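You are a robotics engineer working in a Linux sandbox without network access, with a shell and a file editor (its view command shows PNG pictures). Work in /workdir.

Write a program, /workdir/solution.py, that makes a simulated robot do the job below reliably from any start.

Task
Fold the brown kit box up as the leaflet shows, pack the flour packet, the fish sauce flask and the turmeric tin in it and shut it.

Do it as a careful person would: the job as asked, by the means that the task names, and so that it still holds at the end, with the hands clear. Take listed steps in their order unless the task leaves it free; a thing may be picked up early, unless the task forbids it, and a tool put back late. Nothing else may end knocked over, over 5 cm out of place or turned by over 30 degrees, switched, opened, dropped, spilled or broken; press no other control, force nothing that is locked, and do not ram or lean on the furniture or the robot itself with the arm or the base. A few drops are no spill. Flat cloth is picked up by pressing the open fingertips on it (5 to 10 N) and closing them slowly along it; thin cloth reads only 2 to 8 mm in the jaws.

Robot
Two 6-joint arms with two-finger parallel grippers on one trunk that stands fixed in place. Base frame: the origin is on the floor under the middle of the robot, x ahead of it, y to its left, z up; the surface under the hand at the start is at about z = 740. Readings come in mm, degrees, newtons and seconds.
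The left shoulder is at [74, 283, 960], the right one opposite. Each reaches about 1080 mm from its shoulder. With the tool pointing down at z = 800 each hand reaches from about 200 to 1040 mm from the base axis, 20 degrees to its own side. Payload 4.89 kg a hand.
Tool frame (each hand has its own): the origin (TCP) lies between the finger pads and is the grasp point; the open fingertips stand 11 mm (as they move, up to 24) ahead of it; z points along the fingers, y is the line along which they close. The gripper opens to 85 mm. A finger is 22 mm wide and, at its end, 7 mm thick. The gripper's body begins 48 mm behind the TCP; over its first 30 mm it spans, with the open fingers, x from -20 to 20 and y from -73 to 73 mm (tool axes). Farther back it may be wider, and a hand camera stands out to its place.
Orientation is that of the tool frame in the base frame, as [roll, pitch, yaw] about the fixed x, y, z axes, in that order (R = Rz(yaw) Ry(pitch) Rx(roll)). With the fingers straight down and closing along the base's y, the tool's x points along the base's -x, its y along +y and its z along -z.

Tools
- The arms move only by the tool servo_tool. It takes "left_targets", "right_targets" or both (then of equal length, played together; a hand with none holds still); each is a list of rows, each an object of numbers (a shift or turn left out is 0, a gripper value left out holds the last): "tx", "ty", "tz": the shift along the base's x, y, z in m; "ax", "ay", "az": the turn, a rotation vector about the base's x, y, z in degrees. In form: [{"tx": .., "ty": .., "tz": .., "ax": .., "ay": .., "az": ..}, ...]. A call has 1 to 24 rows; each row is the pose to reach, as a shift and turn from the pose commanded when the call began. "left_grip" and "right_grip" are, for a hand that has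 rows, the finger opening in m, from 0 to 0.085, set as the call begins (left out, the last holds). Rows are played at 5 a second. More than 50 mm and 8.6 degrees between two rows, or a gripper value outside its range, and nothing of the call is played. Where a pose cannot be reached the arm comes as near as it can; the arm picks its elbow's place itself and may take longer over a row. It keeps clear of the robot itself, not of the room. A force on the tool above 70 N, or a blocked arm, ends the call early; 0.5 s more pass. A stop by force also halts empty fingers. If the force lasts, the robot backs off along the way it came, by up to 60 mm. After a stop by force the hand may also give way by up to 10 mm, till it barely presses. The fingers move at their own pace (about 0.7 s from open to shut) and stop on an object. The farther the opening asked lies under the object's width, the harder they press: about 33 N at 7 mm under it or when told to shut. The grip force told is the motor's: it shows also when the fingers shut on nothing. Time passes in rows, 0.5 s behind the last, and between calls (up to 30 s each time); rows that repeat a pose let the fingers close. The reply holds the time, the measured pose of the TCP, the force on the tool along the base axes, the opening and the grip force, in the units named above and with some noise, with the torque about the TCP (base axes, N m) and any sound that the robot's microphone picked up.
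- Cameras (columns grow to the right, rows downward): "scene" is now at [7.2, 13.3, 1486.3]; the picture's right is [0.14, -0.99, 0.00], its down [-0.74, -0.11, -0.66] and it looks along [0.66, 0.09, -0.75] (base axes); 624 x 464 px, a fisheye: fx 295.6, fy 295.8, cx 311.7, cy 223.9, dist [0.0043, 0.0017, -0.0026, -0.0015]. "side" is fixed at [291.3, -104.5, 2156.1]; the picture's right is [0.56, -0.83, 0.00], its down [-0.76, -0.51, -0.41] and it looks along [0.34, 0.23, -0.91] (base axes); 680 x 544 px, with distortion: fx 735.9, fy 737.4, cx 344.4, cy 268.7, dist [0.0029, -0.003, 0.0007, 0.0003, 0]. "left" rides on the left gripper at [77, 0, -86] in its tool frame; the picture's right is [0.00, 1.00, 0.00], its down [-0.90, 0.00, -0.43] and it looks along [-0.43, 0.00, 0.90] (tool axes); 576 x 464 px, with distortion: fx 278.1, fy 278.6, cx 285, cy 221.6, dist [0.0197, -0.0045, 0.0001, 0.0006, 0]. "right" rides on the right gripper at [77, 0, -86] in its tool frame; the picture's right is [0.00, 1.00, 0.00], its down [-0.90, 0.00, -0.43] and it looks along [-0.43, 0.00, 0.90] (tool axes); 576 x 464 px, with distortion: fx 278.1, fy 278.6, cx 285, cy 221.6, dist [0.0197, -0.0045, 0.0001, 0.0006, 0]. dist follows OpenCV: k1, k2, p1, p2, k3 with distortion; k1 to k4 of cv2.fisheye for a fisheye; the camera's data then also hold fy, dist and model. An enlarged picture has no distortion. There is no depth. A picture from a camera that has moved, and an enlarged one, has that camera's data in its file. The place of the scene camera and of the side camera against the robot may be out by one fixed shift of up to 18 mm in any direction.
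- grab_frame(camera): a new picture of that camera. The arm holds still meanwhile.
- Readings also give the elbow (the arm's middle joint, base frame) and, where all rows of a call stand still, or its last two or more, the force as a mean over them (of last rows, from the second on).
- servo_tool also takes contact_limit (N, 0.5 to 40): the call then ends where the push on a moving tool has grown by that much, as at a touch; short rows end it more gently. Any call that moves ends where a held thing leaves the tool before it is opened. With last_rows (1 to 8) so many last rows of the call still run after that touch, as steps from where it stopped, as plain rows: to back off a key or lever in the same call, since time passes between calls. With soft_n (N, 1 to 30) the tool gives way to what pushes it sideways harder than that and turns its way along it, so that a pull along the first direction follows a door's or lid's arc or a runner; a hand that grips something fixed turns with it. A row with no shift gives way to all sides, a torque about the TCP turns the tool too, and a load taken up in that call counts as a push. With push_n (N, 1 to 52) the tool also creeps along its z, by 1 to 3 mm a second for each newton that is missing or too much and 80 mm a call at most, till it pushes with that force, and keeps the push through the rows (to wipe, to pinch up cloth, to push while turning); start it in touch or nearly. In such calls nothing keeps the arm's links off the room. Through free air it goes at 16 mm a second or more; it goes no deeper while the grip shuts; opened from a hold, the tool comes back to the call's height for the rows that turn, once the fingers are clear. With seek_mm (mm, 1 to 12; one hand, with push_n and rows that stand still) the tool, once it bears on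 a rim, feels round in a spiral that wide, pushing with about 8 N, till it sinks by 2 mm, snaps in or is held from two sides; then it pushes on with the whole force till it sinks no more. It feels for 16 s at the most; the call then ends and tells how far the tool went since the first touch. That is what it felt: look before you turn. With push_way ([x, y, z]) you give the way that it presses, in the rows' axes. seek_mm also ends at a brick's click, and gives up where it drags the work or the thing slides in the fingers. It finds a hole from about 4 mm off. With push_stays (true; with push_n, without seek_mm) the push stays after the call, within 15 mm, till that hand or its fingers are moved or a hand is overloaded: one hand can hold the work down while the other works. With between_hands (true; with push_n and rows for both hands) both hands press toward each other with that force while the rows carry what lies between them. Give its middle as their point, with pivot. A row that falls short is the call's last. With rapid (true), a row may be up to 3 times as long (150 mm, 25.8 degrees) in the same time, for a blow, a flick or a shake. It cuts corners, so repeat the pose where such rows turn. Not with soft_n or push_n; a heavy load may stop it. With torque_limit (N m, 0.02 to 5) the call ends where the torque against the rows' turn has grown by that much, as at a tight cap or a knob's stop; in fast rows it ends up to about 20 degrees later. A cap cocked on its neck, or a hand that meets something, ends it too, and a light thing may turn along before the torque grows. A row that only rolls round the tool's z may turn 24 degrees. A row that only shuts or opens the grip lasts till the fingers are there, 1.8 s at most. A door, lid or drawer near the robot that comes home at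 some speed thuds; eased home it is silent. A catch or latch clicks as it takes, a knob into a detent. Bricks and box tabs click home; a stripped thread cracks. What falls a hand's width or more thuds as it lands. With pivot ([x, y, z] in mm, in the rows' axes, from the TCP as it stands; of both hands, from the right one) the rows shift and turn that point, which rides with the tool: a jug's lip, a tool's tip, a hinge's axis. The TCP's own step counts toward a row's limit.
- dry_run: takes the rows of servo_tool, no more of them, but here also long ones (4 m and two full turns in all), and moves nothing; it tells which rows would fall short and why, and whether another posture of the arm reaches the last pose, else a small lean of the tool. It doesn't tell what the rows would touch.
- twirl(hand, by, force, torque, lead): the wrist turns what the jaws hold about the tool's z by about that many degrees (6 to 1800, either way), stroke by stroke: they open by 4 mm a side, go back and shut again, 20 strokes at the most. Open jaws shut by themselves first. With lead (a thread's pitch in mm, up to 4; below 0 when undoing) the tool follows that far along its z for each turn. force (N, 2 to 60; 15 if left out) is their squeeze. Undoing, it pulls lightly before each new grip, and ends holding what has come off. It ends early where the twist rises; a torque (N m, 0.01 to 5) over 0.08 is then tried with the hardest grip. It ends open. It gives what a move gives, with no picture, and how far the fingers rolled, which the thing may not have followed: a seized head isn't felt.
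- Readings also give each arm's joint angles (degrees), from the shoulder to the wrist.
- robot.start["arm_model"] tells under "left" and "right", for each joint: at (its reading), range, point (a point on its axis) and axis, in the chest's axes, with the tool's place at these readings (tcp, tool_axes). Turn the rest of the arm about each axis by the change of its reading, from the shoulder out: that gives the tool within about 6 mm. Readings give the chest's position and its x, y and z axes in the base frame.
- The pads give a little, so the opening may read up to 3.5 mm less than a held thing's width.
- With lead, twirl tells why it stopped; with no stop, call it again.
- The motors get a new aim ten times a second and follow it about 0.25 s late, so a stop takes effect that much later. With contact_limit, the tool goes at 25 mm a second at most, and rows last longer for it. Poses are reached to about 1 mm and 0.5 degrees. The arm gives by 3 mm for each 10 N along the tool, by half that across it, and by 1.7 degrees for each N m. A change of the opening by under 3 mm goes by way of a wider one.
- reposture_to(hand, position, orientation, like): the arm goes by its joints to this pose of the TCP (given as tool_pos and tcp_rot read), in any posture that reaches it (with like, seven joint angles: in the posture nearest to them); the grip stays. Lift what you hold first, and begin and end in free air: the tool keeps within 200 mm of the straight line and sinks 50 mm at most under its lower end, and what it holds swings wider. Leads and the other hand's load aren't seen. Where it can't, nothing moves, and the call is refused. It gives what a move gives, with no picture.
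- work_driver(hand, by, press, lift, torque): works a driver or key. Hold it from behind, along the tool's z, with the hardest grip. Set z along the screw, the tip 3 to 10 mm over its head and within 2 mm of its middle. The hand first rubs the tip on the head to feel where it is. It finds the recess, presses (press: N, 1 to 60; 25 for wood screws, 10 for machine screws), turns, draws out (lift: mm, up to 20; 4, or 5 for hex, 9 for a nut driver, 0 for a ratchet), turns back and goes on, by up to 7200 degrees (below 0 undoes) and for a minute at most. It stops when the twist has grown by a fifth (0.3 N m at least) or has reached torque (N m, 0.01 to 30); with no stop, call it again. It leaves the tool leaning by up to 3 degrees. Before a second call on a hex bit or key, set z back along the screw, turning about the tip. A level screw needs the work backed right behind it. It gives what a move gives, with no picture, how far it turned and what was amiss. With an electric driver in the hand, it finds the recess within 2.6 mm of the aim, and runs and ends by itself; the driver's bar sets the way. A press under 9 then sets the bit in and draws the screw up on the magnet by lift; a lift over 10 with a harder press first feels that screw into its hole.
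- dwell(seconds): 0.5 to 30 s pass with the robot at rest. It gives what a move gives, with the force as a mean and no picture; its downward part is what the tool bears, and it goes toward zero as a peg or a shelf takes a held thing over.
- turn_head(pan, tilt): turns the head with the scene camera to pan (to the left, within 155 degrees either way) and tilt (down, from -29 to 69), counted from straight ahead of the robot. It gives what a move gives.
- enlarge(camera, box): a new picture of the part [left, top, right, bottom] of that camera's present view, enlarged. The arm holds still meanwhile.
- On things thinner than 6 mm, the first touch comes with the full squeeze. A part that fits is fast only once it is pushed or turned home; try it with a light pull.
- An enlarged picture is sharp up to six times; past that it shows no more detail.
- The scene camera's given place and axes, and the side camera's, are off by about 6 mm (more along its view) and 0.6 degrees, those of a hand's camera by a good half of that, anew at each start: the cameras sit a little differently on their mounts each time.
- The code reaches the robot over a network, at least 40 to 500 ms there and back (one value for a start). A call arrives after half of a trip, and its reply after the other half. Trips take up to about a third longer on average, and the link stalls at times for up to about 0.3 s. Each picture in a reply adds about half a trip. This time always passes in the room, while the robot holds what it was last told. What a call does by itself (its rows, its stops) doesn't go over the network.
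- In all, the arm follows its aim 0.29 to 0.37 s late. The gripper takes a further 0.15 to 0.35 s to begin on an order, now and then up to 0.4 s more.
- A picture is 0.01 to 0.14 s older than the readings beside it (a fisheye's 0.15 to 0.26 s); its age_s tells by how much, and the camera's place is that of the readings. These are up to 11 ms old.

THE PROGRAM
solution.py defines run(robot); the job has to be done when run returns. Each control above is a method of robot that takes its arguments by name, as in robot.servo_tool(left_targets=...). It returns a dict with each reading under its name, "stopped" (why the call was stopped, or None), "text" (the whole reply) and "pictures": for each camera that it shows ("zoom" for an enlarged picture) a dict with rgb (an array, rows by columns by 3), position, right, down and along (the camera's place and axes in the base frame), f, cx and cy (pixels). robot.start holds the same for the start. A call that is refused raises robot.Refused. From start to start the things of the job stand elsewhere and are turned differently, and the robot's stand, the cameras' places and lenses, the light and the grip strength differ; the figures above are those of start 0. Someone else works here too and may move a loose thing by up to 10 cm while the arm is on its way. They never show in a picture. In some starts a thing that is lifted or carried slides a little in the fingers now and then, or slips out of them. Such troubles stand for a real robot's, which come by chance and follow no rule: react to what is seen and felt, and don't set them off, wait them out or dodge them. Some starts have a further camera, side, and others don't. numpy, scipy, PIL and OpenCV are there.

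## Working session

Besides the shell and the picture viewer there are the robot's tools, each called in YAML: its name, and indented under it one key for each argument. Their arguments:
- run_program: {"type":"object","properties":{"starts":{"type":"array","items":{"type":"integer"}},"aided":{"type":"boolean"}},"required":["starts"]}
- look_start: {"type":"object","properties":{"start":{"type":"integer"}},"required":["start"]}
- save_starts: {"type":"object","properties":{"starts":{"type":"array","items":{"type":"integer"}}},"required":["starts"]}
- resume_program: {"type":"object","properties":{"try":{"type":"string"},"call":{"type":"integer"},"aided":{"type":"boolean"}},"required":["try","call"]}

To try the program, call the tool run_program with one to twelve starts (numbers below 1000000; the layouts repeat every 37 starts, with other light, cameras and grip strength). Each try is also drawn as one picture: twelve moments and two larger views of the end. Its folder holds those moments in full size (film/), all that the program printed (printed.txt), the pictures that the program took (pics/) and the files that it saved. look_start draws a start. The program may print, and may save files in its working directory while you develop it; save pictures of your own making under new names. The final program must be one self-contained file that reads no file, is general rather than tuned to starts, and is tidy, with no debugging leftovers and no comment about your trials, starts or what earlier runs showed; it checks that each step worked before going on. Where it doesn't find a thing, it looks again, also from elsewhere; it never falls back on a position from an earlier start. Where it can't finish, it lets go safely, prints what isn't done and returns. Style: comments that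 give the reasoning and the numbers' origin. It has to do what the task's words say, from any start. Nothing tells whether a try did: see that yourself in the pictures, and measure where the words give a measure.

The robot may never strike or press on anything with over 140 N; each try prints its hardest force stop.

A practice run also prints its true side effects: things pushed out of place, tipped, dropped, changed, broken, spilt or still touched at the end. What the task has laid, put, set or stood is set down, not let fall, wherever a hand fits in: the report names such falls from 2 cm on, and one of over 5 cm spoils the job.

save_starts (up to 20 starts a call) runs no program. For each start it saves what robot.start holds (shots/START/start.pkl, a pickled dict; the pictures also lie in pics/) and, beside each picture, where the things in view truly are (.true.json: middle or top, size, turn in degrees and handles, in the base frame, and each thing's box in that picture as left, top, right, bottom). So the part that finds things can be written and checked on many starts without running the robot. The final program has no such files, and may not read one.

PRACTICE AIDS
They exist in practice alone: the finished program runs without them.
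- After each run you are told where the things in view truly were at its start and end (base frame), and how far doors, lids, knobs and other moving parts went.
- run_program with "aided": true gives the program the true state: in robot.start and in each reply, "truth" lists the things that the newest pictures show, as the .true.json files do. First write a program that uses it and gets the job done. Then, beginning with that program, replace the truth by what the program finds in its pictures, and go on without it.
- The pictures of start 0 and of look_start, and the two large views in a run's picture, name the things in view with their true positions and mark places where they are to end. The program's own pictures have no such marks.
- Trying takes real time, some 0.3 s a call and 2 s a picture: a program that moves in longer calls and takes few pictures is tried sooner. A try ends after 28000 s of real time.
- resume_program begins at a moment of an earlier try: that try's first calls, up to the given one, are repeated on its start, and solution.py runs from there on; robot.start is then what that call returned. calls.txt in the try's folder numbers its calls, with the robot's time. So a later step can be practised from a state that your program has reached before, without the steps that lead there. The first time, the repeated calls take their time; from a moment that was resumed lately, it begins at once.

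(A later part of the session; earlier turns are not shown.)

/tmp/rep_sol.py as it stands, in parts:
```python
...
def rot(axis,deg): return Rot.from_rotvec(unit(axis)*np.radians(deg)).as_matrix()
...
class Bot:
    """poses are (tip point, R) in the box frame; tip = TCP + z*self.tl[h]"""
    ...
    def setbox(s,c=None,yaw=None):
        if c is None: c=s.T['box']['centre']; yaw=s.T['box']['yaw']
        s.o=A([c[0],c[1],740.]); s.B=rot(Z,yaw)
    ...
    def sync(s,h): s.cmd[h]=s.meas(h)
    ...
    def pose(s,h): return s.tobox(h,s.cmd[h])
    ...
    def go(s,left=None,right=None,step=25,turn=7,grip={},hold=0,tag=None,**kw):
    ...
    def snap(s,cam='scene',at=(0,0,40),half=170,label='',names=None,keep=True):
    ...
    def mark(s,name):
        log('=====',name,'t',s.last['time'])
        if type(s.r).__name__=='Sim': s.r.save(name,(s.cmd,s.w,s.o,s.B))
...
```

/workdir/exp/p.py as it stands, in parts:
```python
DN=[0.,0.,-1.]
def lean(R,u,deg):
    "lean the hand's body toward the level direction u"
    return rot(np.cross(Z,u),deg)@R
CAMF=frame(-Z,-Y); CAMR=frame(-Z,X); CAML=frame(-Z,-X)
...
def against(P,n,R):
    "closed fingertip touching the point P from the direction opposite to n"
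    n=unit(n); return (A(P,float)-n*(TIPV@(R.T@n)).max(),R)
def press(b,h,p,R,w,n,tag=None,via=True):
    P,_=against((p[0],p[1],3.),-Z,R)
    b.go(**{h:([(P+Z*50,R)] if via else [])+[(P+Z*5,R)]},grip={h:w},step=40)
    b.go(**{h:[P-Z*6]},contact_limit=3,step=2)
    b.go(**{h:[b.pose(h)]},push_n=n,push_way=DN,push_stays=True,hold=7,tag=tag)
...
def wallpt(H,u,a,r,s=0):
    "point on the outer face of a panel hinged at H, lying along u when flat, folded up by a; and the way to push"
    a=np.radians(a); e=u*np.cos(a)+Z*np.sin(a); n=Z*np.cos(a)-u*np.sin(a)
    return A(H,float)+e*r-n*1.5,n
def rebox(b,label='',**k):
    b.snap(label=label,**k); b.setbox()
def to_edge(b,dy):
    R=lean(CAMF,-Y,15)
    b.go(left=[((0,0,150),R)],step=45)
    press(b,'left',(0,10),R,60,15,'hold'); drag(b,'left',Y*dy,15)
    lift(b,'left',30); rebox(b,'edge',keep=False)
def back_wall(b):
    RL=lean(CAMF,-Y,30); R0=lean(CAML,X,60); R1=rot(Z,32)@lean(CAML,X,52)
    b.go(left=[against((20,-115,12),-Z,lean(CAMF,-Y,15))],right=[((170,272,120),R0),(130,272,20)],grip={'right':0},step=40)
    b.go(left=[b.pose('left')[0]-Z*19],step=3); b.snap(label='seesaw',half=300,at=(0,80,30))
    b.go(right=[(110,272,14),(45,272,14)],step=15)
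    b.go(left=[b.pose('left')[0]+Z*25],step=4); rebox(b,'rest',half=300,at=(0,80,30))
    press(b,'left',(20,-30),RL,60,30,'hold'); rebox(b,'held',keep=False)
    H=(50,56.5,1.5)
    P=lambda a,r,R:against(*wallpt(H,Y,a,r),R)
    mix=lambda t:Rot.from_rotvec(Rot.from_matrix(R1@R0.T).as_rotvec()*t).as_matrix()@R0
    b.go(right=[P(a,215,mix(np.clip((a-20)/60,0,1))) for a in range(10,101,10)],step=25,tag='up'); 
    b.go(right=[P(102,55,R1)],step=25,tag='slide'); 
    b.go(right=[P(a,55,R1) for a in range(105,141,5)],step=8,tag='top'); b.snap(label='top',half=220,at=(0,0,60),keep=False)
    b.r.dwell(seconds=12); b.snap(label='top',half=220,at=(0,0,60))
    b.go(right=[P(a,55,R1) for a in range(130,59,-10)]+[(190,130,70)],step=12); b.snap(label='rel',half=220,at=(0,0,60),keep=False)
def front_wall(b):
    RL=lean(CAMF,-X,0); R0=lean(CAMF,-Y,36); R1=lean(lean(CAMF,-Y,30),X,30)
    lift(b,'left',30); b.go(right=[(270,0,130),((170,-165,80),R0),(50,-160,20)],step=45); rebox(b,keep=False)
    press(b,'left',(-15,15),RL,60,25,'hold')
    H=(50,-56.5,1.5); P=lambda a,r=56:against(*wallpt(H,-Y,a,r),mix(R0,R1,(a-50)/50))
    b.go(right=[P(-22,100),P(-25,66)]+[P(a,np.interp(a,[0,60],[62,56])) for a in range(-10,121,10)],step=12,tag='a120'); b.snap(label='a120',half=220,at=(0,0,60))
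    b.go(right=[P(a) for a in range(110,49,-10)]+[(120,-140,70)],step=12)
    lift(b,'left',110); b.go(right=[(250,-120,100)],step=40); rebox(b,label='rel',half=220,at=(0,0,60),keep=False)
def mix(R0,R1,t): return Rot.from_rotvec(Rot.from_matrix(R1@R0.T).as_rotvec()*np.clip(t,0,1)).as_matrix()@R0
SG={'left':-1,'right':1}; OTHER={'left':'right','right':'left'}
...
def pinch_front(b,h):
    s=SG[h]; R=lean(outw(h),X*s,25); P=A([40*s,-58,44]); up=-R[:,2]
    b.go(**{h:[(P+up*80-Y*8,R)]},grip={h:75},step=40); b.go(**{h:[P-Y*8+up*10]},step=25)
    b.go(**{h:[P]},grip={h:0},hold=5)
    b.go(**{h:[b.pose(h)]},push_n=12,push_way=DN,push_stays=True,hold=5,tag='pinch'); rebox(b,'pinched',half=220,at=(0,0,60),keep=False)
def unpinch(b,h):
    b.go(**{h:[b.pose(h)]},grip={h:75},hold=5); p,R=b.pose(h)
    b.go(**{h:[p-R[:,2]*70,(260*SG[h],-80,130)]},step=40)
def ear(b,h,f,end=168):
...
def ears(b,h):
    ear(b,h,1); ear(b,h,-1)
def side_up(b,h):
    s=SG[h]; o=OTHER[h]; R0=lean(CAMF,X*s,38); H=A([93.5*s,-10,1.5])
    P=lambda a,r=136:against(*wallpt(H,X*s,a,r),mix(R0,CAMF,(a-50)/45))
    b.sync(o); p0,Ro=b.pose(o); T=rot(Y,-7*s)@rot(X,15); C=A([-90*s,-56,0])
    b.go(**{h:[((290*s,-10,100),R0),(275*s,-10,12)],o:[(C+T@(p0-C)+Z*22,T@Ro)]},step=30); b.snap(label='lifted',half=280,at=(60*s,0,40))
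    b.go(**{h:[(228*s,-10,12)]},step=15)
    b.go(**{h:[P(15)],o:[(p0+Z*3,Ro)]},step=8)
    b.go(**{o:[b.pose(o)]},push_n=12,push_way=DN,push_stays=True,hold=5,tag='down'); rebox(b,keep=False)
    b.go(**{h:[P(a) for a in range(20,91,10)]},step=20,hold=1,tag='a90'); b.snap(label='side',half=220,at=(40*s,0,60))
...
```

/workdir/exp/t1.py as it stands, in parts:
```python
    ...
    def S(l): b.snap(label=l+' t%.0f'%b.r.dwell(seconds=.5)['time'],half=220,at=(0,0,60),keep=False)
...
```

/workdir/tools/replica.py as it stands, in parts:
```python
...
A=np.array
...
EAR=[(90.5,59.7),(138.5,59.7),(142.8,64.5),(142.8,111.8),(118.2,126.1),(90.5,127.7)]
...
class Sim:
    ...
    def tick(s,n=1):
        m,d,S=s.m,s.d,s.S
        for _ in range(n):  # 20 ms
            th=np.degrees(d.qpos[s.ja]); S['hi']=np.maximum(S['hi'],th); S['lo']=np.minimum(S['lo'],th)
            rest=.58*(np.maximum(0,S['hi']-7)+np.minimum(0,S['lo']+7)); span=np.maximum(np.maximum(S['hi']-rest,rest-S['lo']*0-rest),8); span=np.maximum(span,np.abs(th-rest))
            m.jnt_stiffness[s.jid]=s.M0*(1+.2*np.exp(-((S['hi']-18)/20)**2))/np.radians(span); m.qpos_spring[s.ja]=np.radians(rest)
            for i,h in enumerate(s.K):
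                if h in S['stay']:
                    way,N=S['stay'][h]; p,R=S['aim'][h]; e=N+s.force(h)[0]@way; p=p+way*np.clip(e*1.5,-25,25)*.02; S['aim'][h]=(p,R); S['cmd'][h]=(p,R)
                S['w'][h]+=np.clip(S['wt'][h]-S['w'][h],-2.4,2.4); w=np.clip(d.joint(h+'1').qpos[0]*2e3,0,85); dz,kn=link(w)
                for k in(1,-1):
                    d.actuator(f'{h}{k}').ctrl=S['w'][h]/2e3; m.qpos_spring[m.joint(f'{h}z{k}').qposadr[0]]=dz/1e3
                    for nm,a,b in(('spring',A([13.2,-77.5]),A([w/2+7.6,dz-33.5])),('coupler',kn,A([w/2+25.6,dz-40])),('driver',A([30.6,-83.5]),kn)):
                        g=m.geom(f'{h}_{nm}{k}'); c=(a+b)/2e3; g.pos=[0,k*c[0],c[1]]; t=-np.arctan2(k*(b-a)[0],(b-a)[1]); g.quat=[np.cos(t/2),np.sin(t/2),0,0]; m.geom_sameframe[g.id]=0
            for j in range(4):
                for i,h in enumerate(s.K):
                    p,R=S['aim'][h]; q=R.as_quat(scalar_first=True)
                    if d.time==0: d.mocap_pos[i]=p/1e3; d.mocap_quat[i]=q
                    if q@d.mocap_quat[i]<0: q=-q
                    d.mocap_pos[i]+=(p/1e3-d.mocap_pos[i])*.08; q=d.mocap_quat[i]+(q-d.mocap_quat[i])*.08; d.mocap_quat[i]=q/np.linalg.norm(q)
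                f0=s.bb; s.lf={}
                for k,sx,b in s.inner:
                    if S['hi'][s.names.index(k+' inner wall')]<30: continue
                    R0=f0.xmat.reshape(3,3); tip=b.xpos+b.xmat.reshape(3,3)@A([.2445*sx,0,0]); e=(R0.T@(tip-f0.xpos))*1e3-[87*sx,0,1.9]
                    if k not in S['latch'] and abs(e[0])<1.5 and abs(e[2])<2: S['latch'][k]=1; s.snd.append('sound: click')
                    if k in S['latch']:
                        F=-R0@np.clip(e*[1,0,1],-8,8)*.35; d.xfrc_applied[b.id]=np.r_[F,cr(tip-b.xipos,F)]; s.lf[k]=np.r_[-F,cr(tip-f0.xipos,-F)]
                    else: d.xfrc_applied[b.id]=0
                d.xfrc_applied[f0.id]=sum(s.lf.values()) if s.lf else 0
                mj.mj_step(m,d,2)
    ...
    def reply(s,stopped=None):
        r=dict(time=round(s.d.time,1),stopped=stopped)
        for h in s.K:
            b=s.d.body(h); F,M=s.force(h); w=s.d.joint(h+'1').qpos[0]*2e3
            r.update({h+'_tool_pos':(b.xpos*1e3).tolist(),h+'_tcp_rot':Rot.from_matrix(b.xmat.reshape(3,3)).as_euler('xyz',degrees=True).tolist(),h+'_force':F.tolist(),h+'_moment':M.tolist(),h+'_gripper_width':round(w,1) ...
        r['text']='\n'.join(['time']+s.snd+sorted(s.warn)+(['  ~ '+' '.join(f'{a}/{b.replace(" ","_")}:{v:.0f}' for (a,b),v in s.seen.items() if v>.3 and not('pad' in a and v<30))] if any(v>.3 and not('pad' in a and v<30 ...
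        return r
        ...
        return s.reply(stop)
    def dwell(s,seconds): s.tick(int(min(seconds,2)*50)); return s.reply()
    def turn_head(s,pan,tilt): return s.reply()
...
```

resume_program:
  try: "016_start0"
  call: 22
  aided: true

```text
start 0: the program ran to its end; ended at 185 s after 31 calls; force stops 0; side effects: kit is still touched; kit right dust is still touched; picture: runs/017_start0/film.png
truly, at the start (base frame, mm): brown kit box middle [691.0, 68.0, 741.0], turned -90.0 degrees; flour packet middle [664.0, 453.0, 748.0], turned -146.0 degrees; brown kit box inside top [695.0, 68.0, 743.0], turned -90.0 degrees; fish sauce flask middle [724.0, -288.0, 748.0], turned -164.0 degrees; turmeric tin middle [838.0, -215.0, 748.0], turned -55.0 degrees; brown kit box left inner wall middle [692.0, 277.0, 741.0], turned to 0.0 degrees (shut 90.0, open 0.0); brown kit box right front ear middle [599.0, -47.0, 741.0], turned to -0.0 degrees (shut 90.0, open 0.0); brown kit box left wall top middle [692.0, 238.0, 741.0], turned to 0.0 degrees (shut 90.0, open 0.0); brown kit box right inner wall middle [690.0, -141.0, 741.0], turned to 0.0 degrees (shut 90.0, open 0.0); brown kit box left front ear middle [600.0, 184.0, 741.0], turned to -0.0 degrees (shut 90.0, open 0.0); brown kit box right wall top middle [691.0, -102.0, 741.0], turned to 0.0 degrees (shut 90.0, open 0.0); brown kit box left outer wall middle [691.0, 198.0, 741.0], turned to -0.0 degrees (shut 90.0, open 0.0); brown kit box right outer wall middle [691.0, -62.0, 741.0], turned to -0.0 degrees (shut 90.0, open 0.0); brown kit box front wall middle [598.0, 69.0, 741.0], turned to -0.0 degrees (shut 90.0, open 0.0); brown kit box left back ear middle [783.0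, 183.0, 741.0], turned to 0.0 degrees (shut 90.0, open 0.0); brown kit box right back ear middle [782.0, -47.0, 741.0], turned to 0.0 degrees (shut 90.0, open 0.0)
truly, at the end (base frame, mm): brown kit box middle [622.0, 68.0, 741.0], turned -89.0 degrees; flour packet middle [664.0, 453.0, 748.0], turned -146.0 degrees; brown kit box inside top [626.0, 68.0, 743.0], turned -89.0 degrees; fish sauce flask middle [724.0, -288.0, 748.0], turned -164.0 degrees; turmeric tin middle [838.0, -215.0, 748.0], turned -55.0 degrees; brown kit box front wall middle [529.0, 67.0, 742.0], turned to 1.1 degrees (shut 90.0, open 0.0); brown kit box right back ear middle [687.0, -46.0, 776.0], turned to 0.0 degrees (shut 90.0, open 0.0); brown kit box back wall middle [686.0, 69.0, 777.0], turned to 77.6 degrees (shut 90.0, open 0.0); brown kit box right lid wing middle [707.0, -40.0, 866.0], turned to 1.5 degrees (shut 90.0, open 0.0); brown kit box lid middle [706.0, 70.0, 866.0], turned to -0.4 degrees (shut 90.0, open 0.0); brown kit box right front ear middle [532.0, -48.0, 742.0], turned to 0.0 degrees (shut 90.0, open 0.0); brown kit box right outer wall middle [623.0, -62.0, 742.0], turned to 0.1 degrees (shut 90.0, open 0.0); brown kit box left front ear middle [528.0, 182.0, 742.0], turned to 0.0 degrees (shut 90.0, open 0.0); brown kit box right wall top middle [624.0, -101.0, 742.0], turned to -0.1 degrees (shut 90.0, open 0.0); brown kit box left outer wall middle [620.0, 198.0, 742.0], turned to 0.0 degrees (shut 90.0, open 0.0); brown kit box tuck flap middle [725.0, 70.0, 952.0], turned to 0.4 degrees (shut 90.0, open 0.0)
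truly, parts that move: brown kit box left inner wall turns from 90 (shut) to 0 (open) degrees: 0 at the start, 0 to 0 on the way, 0 at the end; brown kit box right front ear turns from 90 (shut) to 0 (open) degrees: -0 at the start, -0 to -0 on the way, 0 at the end; brown kit box left wall top turns from 90 (shut) to 0 (open) degrees: 0 at the start, 0 to 0 on the way, 0 at the end; brown kit box right inner wall turns from 90 (shut) to 0 (open) degrees: 0 at the start, 0 to 0 on the way, 0 at the end; brown kit box left front ear turns from 90 (shut) to 0 (open) degrees: -0 at the start, -0 to -0 on the way, 0 at the end; brown kit box right wall top turns from 90 (shut) to 0 (open) degrees: 0 at the start, -0.1 to 0 on the way, -0.1 at the end; brown kit box left outer wall turns from 90 (shut) to 0 (open) degrees: -0 at the start, -0.1 to 0.1 on the way, 0 at the end; brown kit box right outer wall turns from 90 (shut) to 0 (open) degrees: -0 at the start, -0 to 0.1 on the way, 0.1 at the end
```

```bash
cd /workdir; ./last
```

```text
/workdir/runs/017_start0
dw t 59.3 l tip[ 21.8 -30.3   6.9] err[ 0.2 -0.3  0. ] F[-1.8 -4.9 28.5] w63.0 r tip[51.9 22.6 46.3] err[1.9 2.8 3. ] F[0.3 6.1 3.1] w0.0
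dw t 76.5 l tip[ 21.8 -30.4   6.8] err[ 0.2 -0.4 -0.1] F[-1.5 -4.2 30. ] w63.0 r tip[52.  22.4 46.5] err[2.  2.6 3.2] F[0.4 5.4 4.5] w0.0
  snap 0 top t78 {'bwall': 131.6, 'fwall': 1.2, 'lid': -9.9, 'rlwing': 1.4} box ([622.0, 69.0, 741.0], -89.0, 0)
  snap 0 30s t81 {'bwall': 78.3, 'fwall': 1.2, 'rlwing': 1.5} box ([622.0, 69.0, 741.0], -89.0, 0)
  snap 0 recover 20 t103 {'bwall': 78.4, 'fwall': 1.2, 'rlwing': 1.5} box ([622.0, 69.0, 741.0], -89.0, 0)
top t 105.8 r tip[50.6 22.7 45.6] err[0.6 3.  2.3] F[-1.2  9.4  2.7] w0.0
dw t 137.0 l tip[ 22.  -30.4   6.8] err[ 0.3 -0.4 -0.1] F[-1.4 -5.1 29.5] w63.7 r tip[50.7 21.7 45.9] err[0.7 2.  2.6] F[0.6 6.1 4.8] w0.0
dw t 168.2 l tip[ 21.9 -30.4   6.8] err[ 0.3 -0.4 -0.1] F[-2.1 -3.8 30.1] w63.7 r tip[50.7 21.5 46.1] err[0.7 1.8 2.8] F[1.1 5.3 5. ] w0.0
  snap 0 top t169 {'bwall': 132.2, 'fwall': 1.1, 'lid': -11.1, 'rlwing': 1.2} box ([622.0, 68.0, 741.0], -89.0, 0)
  snap 0 90s t173 {'bwall': 78.1, 'fwall': 1.1, 'rlwing': 1.5} box ([622.0, 68.0, 741.0], -89.0, 0)
top t 175.5 r tip[49.5 23.3 46.2] err[-0.5  3.6  2.9] F[-0.7  7.7  2.1] w0.0
  snap 0 quick t179 {'bwall': 78.1, 'fwall': 1.1, 'rlwing': 1.5} box ([622.0, 68.0, 741.0], -89.0, 0)
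top t 181.5 r tip[50.8 23.4 45.4] err[0.8 3.6 2.1] F[-0.4  8.9  1. ] w0.0
  snap 0 quick t185 {'bwall': 77.6, 'fwall': 1.1, 'rlwing': 1.5} box ([622.0, 68.0, 741.0], -89.0, 0)
```

```bash
cd /workdir; for r in 010 011 012 013 014; do echo == $r; grep -E "fwall': 1[0-9][0-9]|bwall': 1[3-9][0-9]" -B1 runs/${r}_start0/log.txt | cut -c1-230 | tail -14; done
```

```text
== 010
== 011
== 012
a120 t 65.0 F [ 0.6 -1.   2.3] Mh 0.151
  snap 3 a120 {'fwall': 118.9} box ([657.0, 65.0, 741.0], -90.0, 0)
--
a155 t 85.9 F [  4.9 -12.5  16.9] Mh 0.746
  snap 4 a155 {'fwall': 151.9, 'lfear': -45.3, 'rfear': -45.3} box ([657.0, 65.0, 741.0], -90.0, 0)
== 013
== 014
a145 t 41.5 r tip[51.8 21.4 43.3] err[1.8 5.  3.2] F[-0.4 10.7  5.4] w0.2
  snap 5 a145 {'bwall': 136.4, 'fwall': 1.3, 'lid': -8.3, 'rbear': -3.0, 'rlwing': 0.9} box ([622.0, 69.0, 741.0], -89.0, 0)
a155 t 42.9 r tip[52.  18.  40.1] err[2.  7.5 7.2] F[ 0.  13.7 14.3] w0.2
  snap 5 a155 {'bwall': 141.4, 'fwall': 1.3, 'lid': -16.9, 'rbear': -12.2, 'rlwing': 0.9} box ([622.0, 69.0, 741.0], -89.0, 0)
--
OFF t 44.0 l tip[ 21.  -29.    8.4] err[-0.  -0.5  0. ] F[-2.3 -1.9 28.3] w62.4 r tip[52.  16.4 38. ] err[2.  8.4 9. ] F[ 1.  13.  18.8] w0.2
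  snap 5 OFF {'bwall': 144.1, 'fwall': 1.2, 'lid': -21.8, 'rbear': -19.3, 'rlwing': 0.9} box ([622.0, 69.0, 741.0], -89.0, 0)
```

```bash
cd /workdir
python3 - <<'E'
s=open('tools/replica.py').read()
s=s.replace("""            rest=.58*(np.maximum(0,S['hi']-7)+np.minimum(0,S['lo']+7)); span""","""            S.setdefault('cr',np.zeros(len(th))); S['cr']+=np.maximum(0,.085*th-S['cr'])*.02/8*(th>S['hi']-10)
            rest=.53*(np.maximum(0,S['hi']-3)+np.minimum(0,S['lo']+12))+S['cr']; span""")
s=s.replace("s.tick(int(min(seconds,2)*50)); return s.reply()","""
        s.tick(25); th=np.degrees(s.d.qpos[s.ja]); s.S['cr']+=np.maximum(0,.085*th-s.S['cr'])*(1-np.exp(-seconds/8))*(th>s.S['hi']-10); s.tick(25); return s.reply()""")
open('tools/replica.py','w').write(s)
s=open('exp/p.py').read()
s=s.replace("""    press(b,'left',(-15,15),RL,60,25,'hold')""","""    press(b,'left',(-15,22),RL,60,25,'hold')""")
s=s.replace("""for a in range(-10,121,10)],step=12,tag='a120'); b.snap(label='a120',half=220,at=(0,0,60))
    b.go(right=[P(a) for a in range(110,49,-10)]+[(120,-140,70)],step=12)""","""for a in range(-10,121,10)],step=12,tag='a120')
    b.go(right=[P(a) for a in range(125,FTOP+1,5)],step=6,tag='top'); b.r.dwell(seconds=22); b.snap(label='top',half=220,at=(0,0,60))
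    b.go(right=[P(a) for a in range(FTOP-5,59,-10)]+[(120,-140,70)],step=12)""")
s=s.replace("DN=[0.,0.,-1.]","DN=[0.,0.,-1.]; FTOP=145")
s=s[:s.index('def side_up')]+'''HB=A([0,56.5,1.5])
def about(C,T,pr,d=0*Z): return C+T@(pr[0]-C)+d,T@pr[1]
def pinch_ear(b,h):
    s=SG[h]; ang=b.snap(label='pre',keep=False); wall=b.T['back wall']['now']; b.setbox()
    P,R=about(HB,rot(X,wall-90),(A([90*s,26,36]),lean(CAMF,-Y,22))); up=-R[:,2]
    b.go(**{h:[(P+up*75,R)]},grip={h:50},step=40); b.go(**{h:[P+up*4]},step=25)
    b.go(**{h:[P]},grip={h:0},hold=5,tag='ear'); rebox(b,'ear pinched',half=220,at=(0,0,60))
    return wall
def upright(b,h,deg):
    b.sync(h); p=b.pose(h)
    b.go(**{h:[about(HB,rot(X,deg*t),p) for t in(.25,.5,.75,1)]},step=5,tag='upright')
    b.go(**{h:[b.pose(h)]},push_n=10,push_way=DN,push_stays=True,hold=5,tag='down'); rebox(b,'upright',keep=False)
def side_up(b,h,deg=0):
    s=SG[h]; o=OTHER[h]; R0=lean(CAMF,X*s,38); H=A([93.5*s,-10,1.5])
    P=lambda a,r=136:against(*wallpt(H,X*s,a,r),mix(R0,CAMF,(a-50)/45))
    b.sync(o); p0=b.pose(o)
    b.go(**{h:[((290*s,-10,100),R0),(275*s,-10,12)],o:[about(A([-90*s,0,0]),rot(Y,-7*s),p0,Z*12)]},step=30); b.snap(label='lifted',half=280,at=(60*s,0,40))
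    b.go(**{h:[(228*s,-10,12)]},step=15)
    b.go(**{h:[P(15)],o:[(p0[0]+Z*1,p0[1])]},step=8)
    if deg: upright(b,o,deg)
    else: b.go(**{o:[b.pose(o)]},push_n=12,push_way=DN,push_stays=True,hold=5,tag='down'); rebox(b,keep=False)
    b.go(**{h:[P(a) for a in range(20,91,10)]},step=20,hold=1,tag='a90'); b.snap(label='side',half=220,at=(40*s,0,60))
def roll(b,h):
    s=SG[h]; R=CAMF; w=60
    B=lambda x,z:(A([(x+w/2)*s,0,z]),R)   # inner finger's pad corner
    arc=lambda cx,cz,r,a,dx=0,dz=0:B(cx+r*np.cos(np.radians(a))+dx,cz+r*np.sin(np.radians(a))+dz)
    b.go(**{h:[B(108,134)]},grip={h:w},hold=3)
    b.go(**{h:[arc(90,77,58,a,8*np.sin(np.radians(a))+1,-2*np.cos(np.radians(a))) for a in range(100,161,10)]},step=12,tag='r160')
    b.go(**{h:[B(38,80),B(38,40)]},step=10,tag='down'); b.snap(label='down',half=180,at=(40*s,0,60),keep=False)
    for w in(40,24,0):
        b.go(**{h:[(A([(96-max(w,10)/2)*s,0,40]),R)]},grip={h:w},hold=2,tag=f'w{w}'); b.snap(label=f'w{w}',half=180,at=(40*s,0,60),keep=w==0)
def release(b,h,w=40):
    b.sync(h); b.go(**{h:[b.pose(h)]},grip={h:w},hold=4); p,R=b.pose(h); b.go(**{h:[p-R[:,2]*80,(230*SG[h],-60,150)]},step=30)
'''
open('exp/p.py','w').write(s)
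E
cat > exp/e7.py <<'E'
def run(robot):
    b=Bot(robot); b.setbox()
    if robot.start['time']<1: to_edge(b,-70); back_wall(b); b.mark('back')
    else: b.w['left']=60; b.w['right']=0; b.sync('left'); b.snap(keep=False); b.setbox()
    front_wall(b); b.mark('front')
    pinch_front(b,'left'); ears(b,'right'); unpinch(b,'left'); rebox(b,keep=False); b.mark('earsR')
    pinch_front(b,'right'); ears(b,'left'); unpinch(b,'right'); b.mark('ears')
    wall=pinch_ear(b,'right'); side_up(b,'left',90-wall); b.mark('side'); roll(b,'left'); b.mark('roll')
    release(b,'right'); rebox(b,'free',half=220)
E
time ./rep exp/p.py exp/e7.py | cut -c1-260
```

```text
replica 74 calls 176 s; real 68 peak 110
   >> touch 
hold t 6.9 l tip[-0.  10.   5.6] err[0. 0. 0.] F[ 0.   0.2 15. ] w60.0
drag t 10.1 l tip[ -0.  -59.5   5.6] err[0. 0. 0.] F[-0.   5.1 15. ] w60.0
  snap 0 edge {} box ([621.6, 68.0, 741.5], -90.1, 0.0)
  snap 0 seesaw {'bwall': -1.1, 'fwall': -2.7} box ([620.2, 68.0, 752.0], -90.1, 7.8)
   >>  ['  ~ Rfoll/tuck:0']
  snap 1 rest {'bwall': 0.7, 'lid': 0.7} box ([620.7, 71.7, 748.9], -88.3, 5.8)
   >> touch ['  ~ Rback/tuck:0']
   >>  ['  ~ Rback/tuck:1']
hold t 25.6 l tip[ 20.  -29.6   8.1] err[0. 0. 0.] F[-0.1  2.7 29.9] w60.0
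  snap 2 held {'bwall': 7.1, 'lid': 5.1, 'tuck': 0.8} box ([621.0, 71.9, 741.4], -88.1, 0.0)
   >>  ['  ~ Rback/tuck:3 Rfoll/tuck:5']
up t 30.0 r tip[ 50.   27.6 214.8] err[-0.   0.1  0.1] F[0.  0.8 0.6] w-0.0
   >>  ['  ~ Rback/tuck:2 Rback/lid:4 Rback/back_wall:5']
slide t 32.0 r tip[50.  53.3 57.1] err[-0.   0.3  0.2] F[-0.1  2.9  2. ] w-0.1
   >>  ['  ~ Rback/back_wall:15 Lbbox/tuck:1 Lbbox/lid:2']
top t 34.2 r tip[50.1 20.9 44.2] err[0.1 1.1 0.9] F[ 1.9 13.1  6.8] w-0.5
  snap 2 top {'bwall': 137.8, 'lbear': -2.9, 'lid': -25.5, 'rbear': -2.9} box ([620.3, 72.9, 741.5], -87.1, 0.1)
  snap 2 top {'bwall': 137.7, 'lbear': -2.9, 'lid': -25.4, 'rbear': -2.9} box ([620.2, 72.9, 741.5], -87.1, 0.1)
   >>  ['  ~ Lbbox/lid:2 Rback/back_wall:14 Rfoll/right_lid_wing:1 Rcam/lid:12']
  snap 3 rel {'bwall': 80.3, 'lid': -3.3} box ([620.8, 72.9, 741.3], -87.2, 0.1)
===== back t 40.0
   >>  ['ARMS 3 parts 2 7']
  snap 3  {'bwall': 80.2, 'lid': -3.3} box ([620.8, 72.9, 741.6], -87.2, 0.1)
   >> touch 
hold t 50.8 l tip[-15.   22.    2.8] err[0. 0. 0.] F[ 0.1 -0.2 19.5] w60.0
   >>  ['  ~ Lbbox/lid:0 Rfoll/front_wall:23 Rback/front_wall:4']
a120 t 56.2 r tip[ 50.  -35.7  54.4] err[ 0.  -0.2  0.3] F[ 0.2 -1.8  3.8] w-0.1
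   >>  ['  ~ Lbbox/lid:1 Rback/front_wall:8 Lspring/front_wall:29']
top t 57.8 r tip[ 50.4 -14.4  39.6] err[ 0.4 -1.3  2.4] F[  4.4 -13.7  23.1] w-0.4
  snap 3 top {'bwall': 79.3, 'fwall': 137.4, 'lfear': -2.4, 'lid': -3.4, 'rfear': -2.4} box ([625.8, 73.5, 741.4], -84.3, 0.0)
   >>  ['  ~ Lspring/front_wall:22 Rback/front_wall:4 Lbbox/lid:0']
  snap 4 rel {'bwall': 80.2, 'fwall': 82.4, 'lid': -3.3} box ([625.1, 73.5, 741.6], -84.2, 0.1)
===== front t 65.6
pinch t 73.6 l tip[-40.  -58.   43.4] err[0. 0. 0.] F[ 0.6 -0.6 11.3] w2.7
  snap 4 pinched {'bwall': 80.3, 'fwall': 90.0, 'lid': -3.3} box ([623.6, 73.4, 741.5], -84.2, 0.1)
   >>  ['  ~ Rback/right_back_ear:4']
swept t 84.6 r tip[62.9 39.8 15.1] err[ 0.1 -0.2  0.1] F[ 1.2 -2.  -0.2] w-0.2
  snap 4 swept {'bwall': 70.6, 'fwall': 90.0, 'lid': -3.4, 'rbear': 153.3} box ([624.0, 73.8, 741.5], -83.9, 0.1)
   >>  ['  ~ Rback/right_back_ear:2']
  snap 5 rel {'bwall': 80.4, 'fwall': 90.0, 'lid': -3.3, 'rbear': 82.9} box ([623.6, 73.5, 741.5], -84.2, 0.1)
   >>  ['  ~ Rback/right_front_ear:3 Rfoll/right_back_ear:1']
swept t 96.2 r tip[ 62.9 -39.7  15. ] err[0.  0.2 0.1] F[ 1.2  1.6 -0.4] w-0.1
  snap 5 swept {'bwall': 79.3, 'fwall': 90.1, 'lid': -3.3, 'rbear': 83.0, 'rfear': 166.2} box ([623.3, 73.3, 741.5], -84.3, 0.1)
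   >>  ['  ~ Rback/right_front_ear:2 Rfoll/right_back_ear:6']
  snap 6 rel {'bwall': 80.4, 'fwall': 90.0, 'lid': -3.3, 'rbear': 82.9, 'rfear': 89.9} box ([623.6, 73.4, 741.5], -84.2, 0.1)
  snap 6  {'bwall': 80.4, 'fwall': 82.5, 'lid': -3.3, 'rbear': 82.9, 'rfear': 89.9} box ([623.7, 73.4, 741.6], -84.2, 0.1)
===== earsR t 103.2
pinch t 114.4 r tip[ 40.  -58.1  43.2] err[0. 0. 0.] F[ 0.6 -0.2 12.2] w2.8
  snap 6 pinched {'bwall': 80.4, 'fwall': 90.1, 'lid': -3.3, 'rbear': 82.9, 'rfear': 89.9} box ([622.2, 73.4, 741.6], -84.3, 0.1)
   >> force stop ['  ~ Rpad/front_wall:52 Lback/left_back_ear:26 Lback/left_outer_wall:28 Lfoll/left_back_ear:4 Lcoupler/left_back_ear:14 Lcam/left_lid_wing:22 Lpad/left_outer_wall:34']
swept t 126.1 l tip[-112.1   31.7   11.5] err[0. 0. 0.] F[-30.   25.1   6.7] w-3.9
  snap 6 swept {'bwall': 92.0, 'fwall': 92.4, 'lbear': 30.1, 'llwing': -3.6, 'lid': -4.2, 'rbear': 82.9, 'rfear': 89.9} box ([609.0, 74.4, 741.6], -76.8, 0.1)
   >> force stop ['  ~ Rpad/front_wall:50 Lcam/left_lid_wing:35 Lcoupler/left_back_ear:3 Lpad/left_outer_wall:32 Lback/left_outer_wall:1']
  snap 7 rel {'bwall': 92.2, 'fwall': 92.4, 'lbear': 34.5, 'llwing': -5.7, 'lid': -0.8, 'rbear': 83.0, 'rfear': 89.9, 'rowall': 0.7} box ([610.5, 73.3, 742.4], -78.0, 0.6)
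   >>  ['  ~ Rpad/front_wall:50 Lcam/left_lid_wing:33 Lcoupler/left_back_ear:2 Lback/left_outer_wall:1 Lfoll/left_back_ear:1 Rfoll/front_wall:18']
   >>  ['  ~ Lback/left_front_ear:3']
swept t 135.2 l tip[-63.3 -40.6  13.2] err[-0.5 -0.7 -1.7] F[-0.8  2.3  0.7] w-0.3
  snap 7 swept {'bwall': 80.5, 'fwall': 90.1, 'lbear': 24.0, 'lfear': 168.0, 'lid': -3.3, 'rbear': 82.9, 'rfear': 89.9} box ([621.7, 73.8, 741.6], -84.0, 0.1)
   >>  ['  ~ Lback/left_front_ear:2']
  snap 8 rel {'bwall': 80.4, 'fwall': 90.0, 'lbear': 24.0, 'lfear': 91.0, 'lid': -3.3, 'rbear': 82.9, 'rfear': 89.9} box ([622.2, 73.7, 741.6], -84.2, 0.1)
===== ears t 142.2
  snap 8 pre {'bwall': 80.4, 'fwall': 82.6, 'lbear': 24.0, 'lfear': 91.0, 'lid': -3.3, 'rbear': 82.9, 'rfear': 89.9} box ([622.3, 73.7, 741.6], -84.2, 0.1)
ear t 148.4 r tip[90.  32.2 34.8] err[-0.   0.  -5.8] F[ 0.2 -0.1  0.1] w2.7
  snap 8 ear pinched {'bwall': 80.2, 'fwall': 82.6, 'lbear': 24.0, 'lfear': 91.0, 'lid': -3.3, 'rbear': 89.9, 'rfear': 89.9} box ([622.2, 73.8, 741.6], -84.2, 0.1)
  snap 9 lifted {'bwall': 75.4, 'fwall': 82.7, 'lbear': 24.0, 'lfear': 91.0, 'lid': -3.4, 'rbear': 71.1, 'rfear': 89.8} box ([649.2, 89.5, 755.5], -102.5, 3.2)
upright t 156.4 r tip[90.  26.9 31.4] err[ 0.2 -0.2 -0.3] F[0.6 0.1 1.1] w2.6
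down t 158.2 r tip[90.  26.7 28.5] err[0. 0. 0.] F[-2.2 -1.4  9.8] w2.8
  snap 10 upright {'bwall': 92.2, 'fwall': 82.6, 'lbear': 24.0, 'lfear': 91.0, 'lid': -3.2, 'rbear': 76.6, 'rfear': 89.9} box ([643.9, 86.7, 742.1], -97.5, 0.4)
a90 t 162.6 l tip[-100.9   -9.8  136.9] err[ 0.9  0.2 -0.6] F[0. 0. 0.] w-0.0
  snap 10 side {'bwall': 92.3, 'fwall': 82.6, 'lbear': 24.0, 'lfear': 91.0, 'lid': -3.1, 'rbear': 76.6, 'rfear': 89.9} box ([644.2, 86.7, 742.2], -97.6, 0.5)
===== side t 162.6
r160 t 166.4 l tip[-68.3  -0.1  98.1] err[ 0.9 -0.1 -0.6] F[0. 0. 0.] w60.0
down t 168.2 l tip[-67.1  -0.1  39.4] err[ 0.9 -0.1 -0.6] F[0. 0. 0.] w60.0
  snap 11 down {'bwall': 92.4, 'fwall': 82.6, 'lbear': 24.0, 'lfear': 91.0, 'lid': -3.1, 'rbear': 76.6, 'rfear': 89.9} box ([644.3, 86.7, 742.2], -97.6, 0.4)
w40 t 169.4 l tip[-75.1   0.1  39.4] err[ 0.9  0.1 -0.6] F[0. 0. 0.] w40.0
  snap 11 w40 {'bwall': 92.3, 'fwall': 82.6, 'lbear': 24.0, 'lfear': 91.0, 'lid': -3.1, 'rbear': 76.6, 'rfear': 89.9} box ([644.3, 86.7, 742.2], -97.6, 0.5)
w24 t 170.6 l tip[-83.1   0.2  39.4] err[ 0.9  0.2 -0.6] F[0. 0. 0.] w24.0
  snap 11 w24 {'bwall': 92.3, 'fwall': 82.6, 'lbear': 24.0, 'lfear': 91.0, 'lid': -3.0, 'rbear': 76.6, 'rfear': 89.9} box ([644.3, 86.7, 742.2], -97.6, 0.5)
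w0 t 171.8 l tip[-90.3   0.2  39.3] err[ 0.7  0.2 -0.7] F[-0.8 -0.3 -2.5] w2.6
  snap 11 w0 {'bwall': 92.4, 'fwall': 81.9, 'lbear': 24.0, 'lfear': 89.5, 'lid': -3.1, 'rbear': 76.5, 'rfear': 89.9} box ([644.5, 86.7, 742.0], -97.7, 0.3)
===== roll t 171.8
  snap 12 free {'bwall': 80.3, 'fwall': 81.4, 'lbear': 24.0, 'lfear': 88.5, 'lid': -3.3, 'rbear': 82.9, 'rfear': 89.9} box ([642.9, 85.3, 742.0], -98.7, 0.5)
real	1m9.406s
user	1m7.766s
sys	0m0.402s
```

```bash
cd /workdir; python3 - <<'E'
s=open('exp/p.py').read()
s=s.replace("""    b.r.dwell(seconds=12); b.snap(label='top',half=220,at=(0,0,60))
""","""    b.r.dwell(seconds=BHOLD)
""").replace("FTOP=145","FTOP=145; BHOLD=1")
s=s.replace("RL=lean(CAMF,-X,0); R0=lean(CAMF,-Y,36)","RL=lean(CAMF,Y,8); R0=lean(CAMF,-Y,36)").replace("press(b,'left',(-15,22),RL,60,25,'hold')","press(b,'left',(-15,24),RL,60,34,'hold')")
a=s.index('def pinch_ear'); e=s.index('def release')
s=s[:a]+'''def side_up(b,h,tilt=0):
    s=SG[h]; o=OTHER[h]; R0=lean(CAMF,X*s,38); H=A([93.5*s,-10,1.5])
    P=lambda a,r=136:against(*wallpt(H,X*s,a,r),mix(R0,CAMF,(a-50)/45))
    b.sync(o); p0=b.pose(o)
    b.go(**{h:[((290*s,-10,100),R0),(275*s,-10,12)],o:[about(A([-90*s,-56,0]),rot(Y,-7*s)@rot(X,tilt),p0,Z*(22 if tilt else 6))]},step=30); b.snap(label='lifted',half=280,at=(60*s,0,40))
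    b.go(**{h:[(228*s,-10,12)]},step=15)
    b.go(**{h:[P(15)],o:[(p0[0]+Z*3,p0[1])]},step=8)
    b.go(**{o:[b.pose(o)]},push_n=12,push_way=DN,push_stays=True,hold=5,tag='down'); rebox(b,keep=False)
    b.go(**{h:[P(a) for a in range(20,91,10)]},step=20,hold=1,tag='a90')
def squeeze(b,h,w,keep=False):
    s=SG[h]; b.go(**{h:[(A([(95.5-max(w,10)/2)*s,0,40]),CAMF)]},grip={h:w},hold=2,tag=f'w{w}'); b.snap(label=f'w{w}',half=180,at=(40*s,0,60),keep=keep)
def roll(b,h):
    s=SG[h]; R=CAMF; w=60
    B=lambda x,z:(A([(x+w/2)*s,0,z]),R)   # inner finger's pad corner
    arc=lambda cx,cz,r,a,dx=0,dz=0:B(cx+r*np.cos(np.radians(a))+dx,cz+r*np.sin(np.radians(a))+dz)
    b.go(**{h:[B(108,134)]},grip={h:w},hold=3)
    b.go(**{h:[arc(90,77,58,a,8*np.sin(np.radians(a))+1,-2*np.cos(np.radians(a))) for a in range(100,161,10)]},step=12,tag='r160')
    b.go(**{h:[B(38,80),B(38,40)]},step=10,tag='down')
    squeeze(b,h,44); squeeze(b,h,30,True)
def prop_back(b):
    R1=rot(Z,32)@lean(CAML,X,52); P=lambda a,r=55:against(*wallpt((60,56.5,1.5),Y,a,r),R1)
    b.go(right=[((230,60,110),R1),(170,135,60),P(50)],grip={'right':0},step=30)
    b.go(right=[P(a) for a in(60,70,80,87,91)],step=5,tag='prop'); b.snap(label='prop',half=200,at=(0,0,60))
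'''+s[e:]
s=s.replace("""    b.go(**{h:[b.pose(h)]},grip={h:75},hold=5); p,R=b.pose(h)
""","""    b.sync(h); b.go(**{h:[b.pose(h)[0]+Z*2]},grip={h:24},hold=5); b.go(**{h:[b.pose(h)[0]-Y*8]},grip={h:50},step=4,hold=2); p,R=b.pose(h)
""")
open('exp/p.py','w').write(s)
E
cat > exp/e7.py <<'E'
def run(robot):
    b=Bot(robot); b.setbox()
    if robot.start['time']<1: to_edge(b,-70); back_wall(b); b.mark('back')
    else: b.w['left']=60; b.w['right']=0; b.sync('left'); b.snap(keep=False); b.setbox()
    front_wall(b); b.mark('front')
    pinch_front(b,'left'); ears(b,'right'); unpinch(b,'left'); rebox(b,keep=False); b.mark('earsR')
    pinch_front(b,'right'); ears(b,'left'); b.mark('ears')
    side_up(b,'left',8); b.mark('side'); roll(b,'left'); b.mark('roll')
    unpinch(b,'right'); rebox(b,keep=False); prop_back(b); b.mark('prop')
    squeeze(b,'left',18); squeeze(b,'left',0,True)
    b.go(left=[b.pose('left')],push_n=15,push_way=DN,push_stays=True,hold=8,tag='pressed'); b.snap(label='pressed',half=180,at=(-40,0,60),keep=False)
    b.go(right=[(120,135,60),(230,60,110)]); b.mark('latched'); release(b,'left'); rebox(b,'free',half=220)
E
time ./rep exp/p.py exp/e7.py | cut -c1-260 | sed -n '/===== back/,$p'
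```

```text
===== back t 40.0
   >>  ['ARMS 3 parts 2 7']
  snap 2  {'bwall': 75.8, 'lid': -3.4} box ([620.8, 72.9, 741.6], -87.2, 0.1)
   >>  ['  ~ Lbbox/lid:0']
   >> touch 
   >>  ['  ~ Lbbox/lid:0']
hold t 51.0 l tip[-15.   23.7   4. ] err[0. 0. 0.] F[-0.  -3.4 35.9] w60.0
   >>  ['  ~ Lbbox/lid:1 Rfoll/front_wall:5 Rback/front_wall:4']
a120 t 56.4 r tip[ 50.  -35.7  54.4] err[ 0.  -0.2  0.3] F[ 0.2 -1.6  4. ] w-0.1
   >>  ['  ~ Lbbox/lid:1 Rback/front_wall:3']
top t 58.0 r tip[ 50.1 -13.2  38.1] err[ 0.1 -0.1  0.9] F[ 0.7 -0.7  9.1] w-0.2
  snap 2 top {'bwall': 73.1, 'fwall': 137.5, 'lfear': -2.3, 'lid': -3.7, 'rfear': -2.3} box ([629.7, 72.3, 741.3], -85.1, 0.0)
   >>  ['  ~ Lpad/box:30 Rback/front_wall:1 Lbbox/lid:1']
   >>  ['  ~ Lbbox/lid:1']
  snap 3 rel {'bwall': 75.8, 'fwall': 83.3, 'lid': -3.4} box ([629.5, 72.4, 741.6], -85.1, 0.1)
===== front t 65.8
pinch t 74.0 l tip[-39.9 -58.1  43.3] err[0. 0. 0.] F[-0.6 -0.4 11.6] w2.7
  snap 3 pinched {'bwall': 75.9, 'fwall': 90.0, 'lid': -3.4} box ([628.0, 72.3, 741.5], -85.1, 0.1)
   >>  ['  ~ Rback/right_back_ear:3']
swept t 85.0 r tip[62.9 39.8 15.1] err[ 0.1 -0.2  0.1] F[ 0.8 -1.6  1.6] w-0.2
  snap 3 swept {'bwall': 66.8, 'fwall': 90.0, 'lid': -3.5, 'rbear': 151.6} box ([628.4, 72.6, 741.5], -84.8, 0.1)
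   >>  ['  ~ Rback/right_back_ear:2']
  snap 4 rel {'bwall': 76.0, 'fwall': 90.0, 'lid': -3.4, 'rbear': 82.0} box ([628.0, 72.3, 741.5], -85.1, 0.1)
   >>  ['  ~ Rback/right_front_ear:3']
swept t 96.6 r tip[ 62.9 -39.7  15. ] err[0.  0.2 0.1] F[0.1 2.4 0.8] w-0.1
  snap 4 swept {'bwall': 76.0, 'fwall': 90.1, 'lid': -3.4, 'rbear': 82.0, 'rfear': 165.8} box ([627.7, 72.0, 741.5], -85.4, 0.1)
   >>  ['  ~ Rback/right_front_ear:2 Rfoll/right_back_ear:5']
  snap 5 rel {'bwall': 75.9, 'fwall': 90.0, 'lid': -3.4, 'rbear': 82.0, 'rfear': 89.8} box ([628.0, 72.2, 741.5], -85.2, 0.1)
  snap 5  {'bwall': 75.9, 'fwall': 83.4, 'lid': -3.4, 'rbear': 82.0, 'rfear': 89.8} box ([628.1, 72.2, 741.6], -85.2, 0.1)
===== earsR t 105.2
pinch t 116.4 r tip[ 40.  -58.1  43.3] err[0. 0. 0.] F[ 0.5  0.9 11.2] w2.8
  snap 5 pinched {'bwall': 76.0, 'fwall': 90.1, 'lid': -3.4, 'rbear': 82.0, 'rfear': 89.8} box ([626.5, 72.3, 741.6], -85.2, 0.1)
   >>  ['  ~ Lback/left_back_ear:3']
swept t 129.8 l tip[-62.8  39.8  13.9] err[ 0.1 -0.1 -1.1] F[-0.6 -1.7  1.5] w-0.1
  snap 5 swept {'bwall': 67.5, 'fwall': 90.1, 'lbear': 152.9, 'lid': -3.5, 'rbear': 82.0, 'rfear': 89.8} box ([626.8, 72.0, 741.6], -85.5, 0.1)
   >>  ['  ~ Lback/left_back_ear:2']
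  snap 6 rel {'bwall': 76.1, 'fwall': 90.1, 'lbear': 82.7, 'lid': -3.4, 'rbear': 82.0, 'rfear': 89.8} box ([626.6, 72.2, 741.6], -85.3, 0.1)
   >>  ['  ~ Lback/left_front_ear:3 Lfoll/left_back_ear:0']
swept t 141.4 l tip[-62.8 -39.7  13.8] err[ 0.   0.2 -1.1] F[-1.   2.2  0.8] w-0.3
  snap 6 swept {'bwall': 76.1, 'fwall': 90.1, 'lbear': 82.7, 'lfear': 165.9, 'lid': -3.4, 'rbear': 82.0, 'rfear': 89.8} box ([626.1, 72.4, 741.6], -85.0, 0.1)
   >>  ['  ~ Lback/left_front_ear:2 Lfoll/left_back_ear:6']
  snap 7 rel {'bwall': 76.1, 'fwall': 90.1, 'lbear': 82.7, 'lfear': 89.9, 'lid': -3.4, 'rbear': 82.0, 'rfear': 89.8} box ([626.5, 72.3, 741.6], -85.2, 0.1)
===== ears t 144.6
  snap 7 lifted {'bwall': 75.1, 'fwall': 76.6, 'lbear': 82.8, 'lfear': 90.0, 'lid': -3.4, 'rbear': 82.0, 'rfear': 89.8, 'riwall': 1.1, 'rowall': 2.1, 'rwtop': 1.2} box ([626.4, 71.5, 766.2], -85.2, 8.7)
   >>  ['  ~ Lfoll/left_inner_wall:7']
   >>  ['  ~ Lfoll/left_inner_wall:3 Lback/left_inner_wall:2']
   >>  ['  ~ Lback/left_inner_wall:1']
down t 153.2 r tip[ 40.4 -56.4  39.8] err[0. 0. 0.] F[ 0.9 -2.3 11.6] w2.8
  snap 8  {'bwall': 76.1, 'fwall': 90.1, 'lbear': 82.7, 'lfear': 89.9, 'liwall': 6.6, 'lowall': 13.2, 'lwtop': 7.2, 'lid': -3.4, 'rbear': 82.0, 'rfear': 89.8} box ([626.7, 70.5, 741.6], -85.3, 0.1)
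   >>  ['  ~ Lback/left_inner_wall:1']
a90 t 157.0 l tip[-101.8  -10.   136.3] err[ 0.  -0.  -1.2] F[-0.9 -0.2  0.4] w-0.0
===== side t 157.0
   >>  ['  ~ Lback/left_inner_wall:1']
   >>  ['  ~ Lback/left_inner_wall:2']
r160 t 160.8 l tip[-69.3  -0.   97.6] err[-0.  -0.  -1.1] F[-1.6 -0.9  1.6] w59.9
down t 162.6 l tip[-67.8  -0.1  39. ] err[ 0.2 -0.1 -1. ] F[ 0.4 -1.4  2.2] w60.0
w44 t 163.8 l tip[-73.4   0.   38.6] err[ 0.1  0.  -1.4] F[-0.7  0.5 -0.3] w44.7
  snap 8 w44 {'bwall': 77.7, 'fwall': 90.3, 'lbear': 90.2, 'lfear': 89.9, 'liwall': 80.8, 'lowall': 89.0, 'lwtop': 57.9, 'lid': -3.3, 'rbear': 82.0, 'rfear': 89.8} box ([626.7, 70.2, 741.7], -85.4, 0.3)
w30 t 165.0 l tip[-80.3   0.   38.6] err[ 0.2  0.  -1.4] F[ 0.1 -0.9 -2. ] w30.8
  snap 8 w30 {'bwall': 77.8, 'fwall': 90.2, 'lbear': 89.1, 'lfear': 89.9, 'liwall': 95.9, 'lowall': 89.0, 'lwtop': 55.4, 'lid': -3.3, 'rbear': 82.0, 'rfear': 89.8} box ([626.8, 70.2, 741.6], -85.3, 0.2)
===== roll t 165.0
  snap 9  {'bwall': 78.2, 'fwall': 83.5, 'lbear': 89.1, 'lfear': 89.8, 'liwall': 95.3, 'lowall': 89.0, 'lwtop': 56.2, 'lid': -3.3, 'rbear': 82.0, 'rfear': 89.8} box ([626.7, 70.2, 741.7], -85.2, 0.1)
   >>  ['  ~ Rfoll/right_lid_wing:1']
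prop t 180.8 r tip[59.8 65.8 55.4] err[-0.2  0.1 -1.3] F[ 0.4  0.9 -0.6] w-0.0
  snap 9 prop {'bwall': 79.2, 'fwall': 83.5, 'lbear': 89.1, 'lfear': 89.5, 'liwall': 95.8, 'lowall': 89.0, 'lwtop': 59.1, 'lid': -1.8, 'rbear': 82.0, 'rfear': 89.8} box ([618.1, 68.2, 742.8], -91.3, 1.0)
===== prop t 180.8
   >>  ['  ~ Rfoll/right_lid_wing:0']
w18 t 182.0 l tip[-86.3  -0.1  38.8] err[ 0.2 -0.1 -1.2] F[ 0.2 -0.6  0.4] w18.8
  snap 10 w18 {'bwall': 79.4, 'fwall': 83.5, 'lbear': 89.6, 'lfear': 89.3, 'liwall': 108.9, 'lowall': 89.7, 'lwtop': 59.6, 'lid': -1.7, 'rbear': 82.0, 'rfear': 89.8} box ([617.5, 69.4, 742.3], -91.3, 0.6)
   >>  ['  ~ Lpad/left_outer_wall:47 Lpad/left_back_ear:38']
w0 t 183.2 l tip[-90.2  -0.3  39.2] err[ 0.3 -0.3 -0.8] F[-2.1 -3.1  2.8] w7.0
  snap 10 w0 {'bwall': 86.9, 'fwall': 81.5, 'lbear': 89.9, 'lfear': 90.4, 'liwall': 144.6, 'lowall': 88.7, 'lwtop': 36.5, 'rbear': 82.1, 'rfear': 89.8, 'rlwing': 3.0, 'rowall': 1.0} box ([622.8, 68.0, 742.2], -86.9, 0.1)
   >>  ['  ~ Lpad/left_front_ear:42 Lback/left_front_ear:34 Lpad/left_back_ear:43 Lpad/left_outer_wall:44 Lpad/left_inner_wall:42 Lbbox/lid:3 Lbbox/left_lid_wing:1 Lback/left_inner_wall:2 Rfoll/right_lid_wing:2']
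pressed t 185.6 l tip[-90.4  -0.2  27.1] err[0. 0. 0.] F[ 5.6 -2.6  6.1] w6.5
  snap 11 pressed {'bwall': 90.8, 'fwall': 81.3, 'lbear': 90.1, 'lfear': 106.2, 'liwall': 141.0, 'lowall': 89.3, 'lwtop': 40.2, 'lid': -5.7, 'rbear': 82.0, 'rfear': 89.8, 'rlwing': 3.7} box ([625.8, 68.1, 741.7], -85.7, 0.2)
   >>  ['  ~ Lbbox/lid:2 Lpad/left_back_ear:45 Lpad/left_outer_wall:45 Lbbox/left_lid_wing:1 Rfoll/right_lid_wing:6 Lfoll/left_front_ear:4 Lspring/left_inner_wall:4']
===== latched t 188.2
   >>  ['  ~ Lback/left_front_ear:1 Lspring/left_outer_wall:2']
   >>  ['  ~ Lspring/left_outer_wall:1 Lback/left_front_ear:1']
  snap 11 free {'bwall': 77.9, 'fwall': 84.6, 'lbear': 92.5, 'lfear': 93.6, 'liwall': 124.4, 'lowall': 47.6, 'lwtop': 53.9, 'lid': -2.6, 'rbear': 82.0, 'rfear': 89.8, 'rlwing': 1.5} box ([598.3, 55.6, 796.6], -64.4, 76.2)
real	1m17.924s
user	1m15.894s
sys	0m0.305s
```

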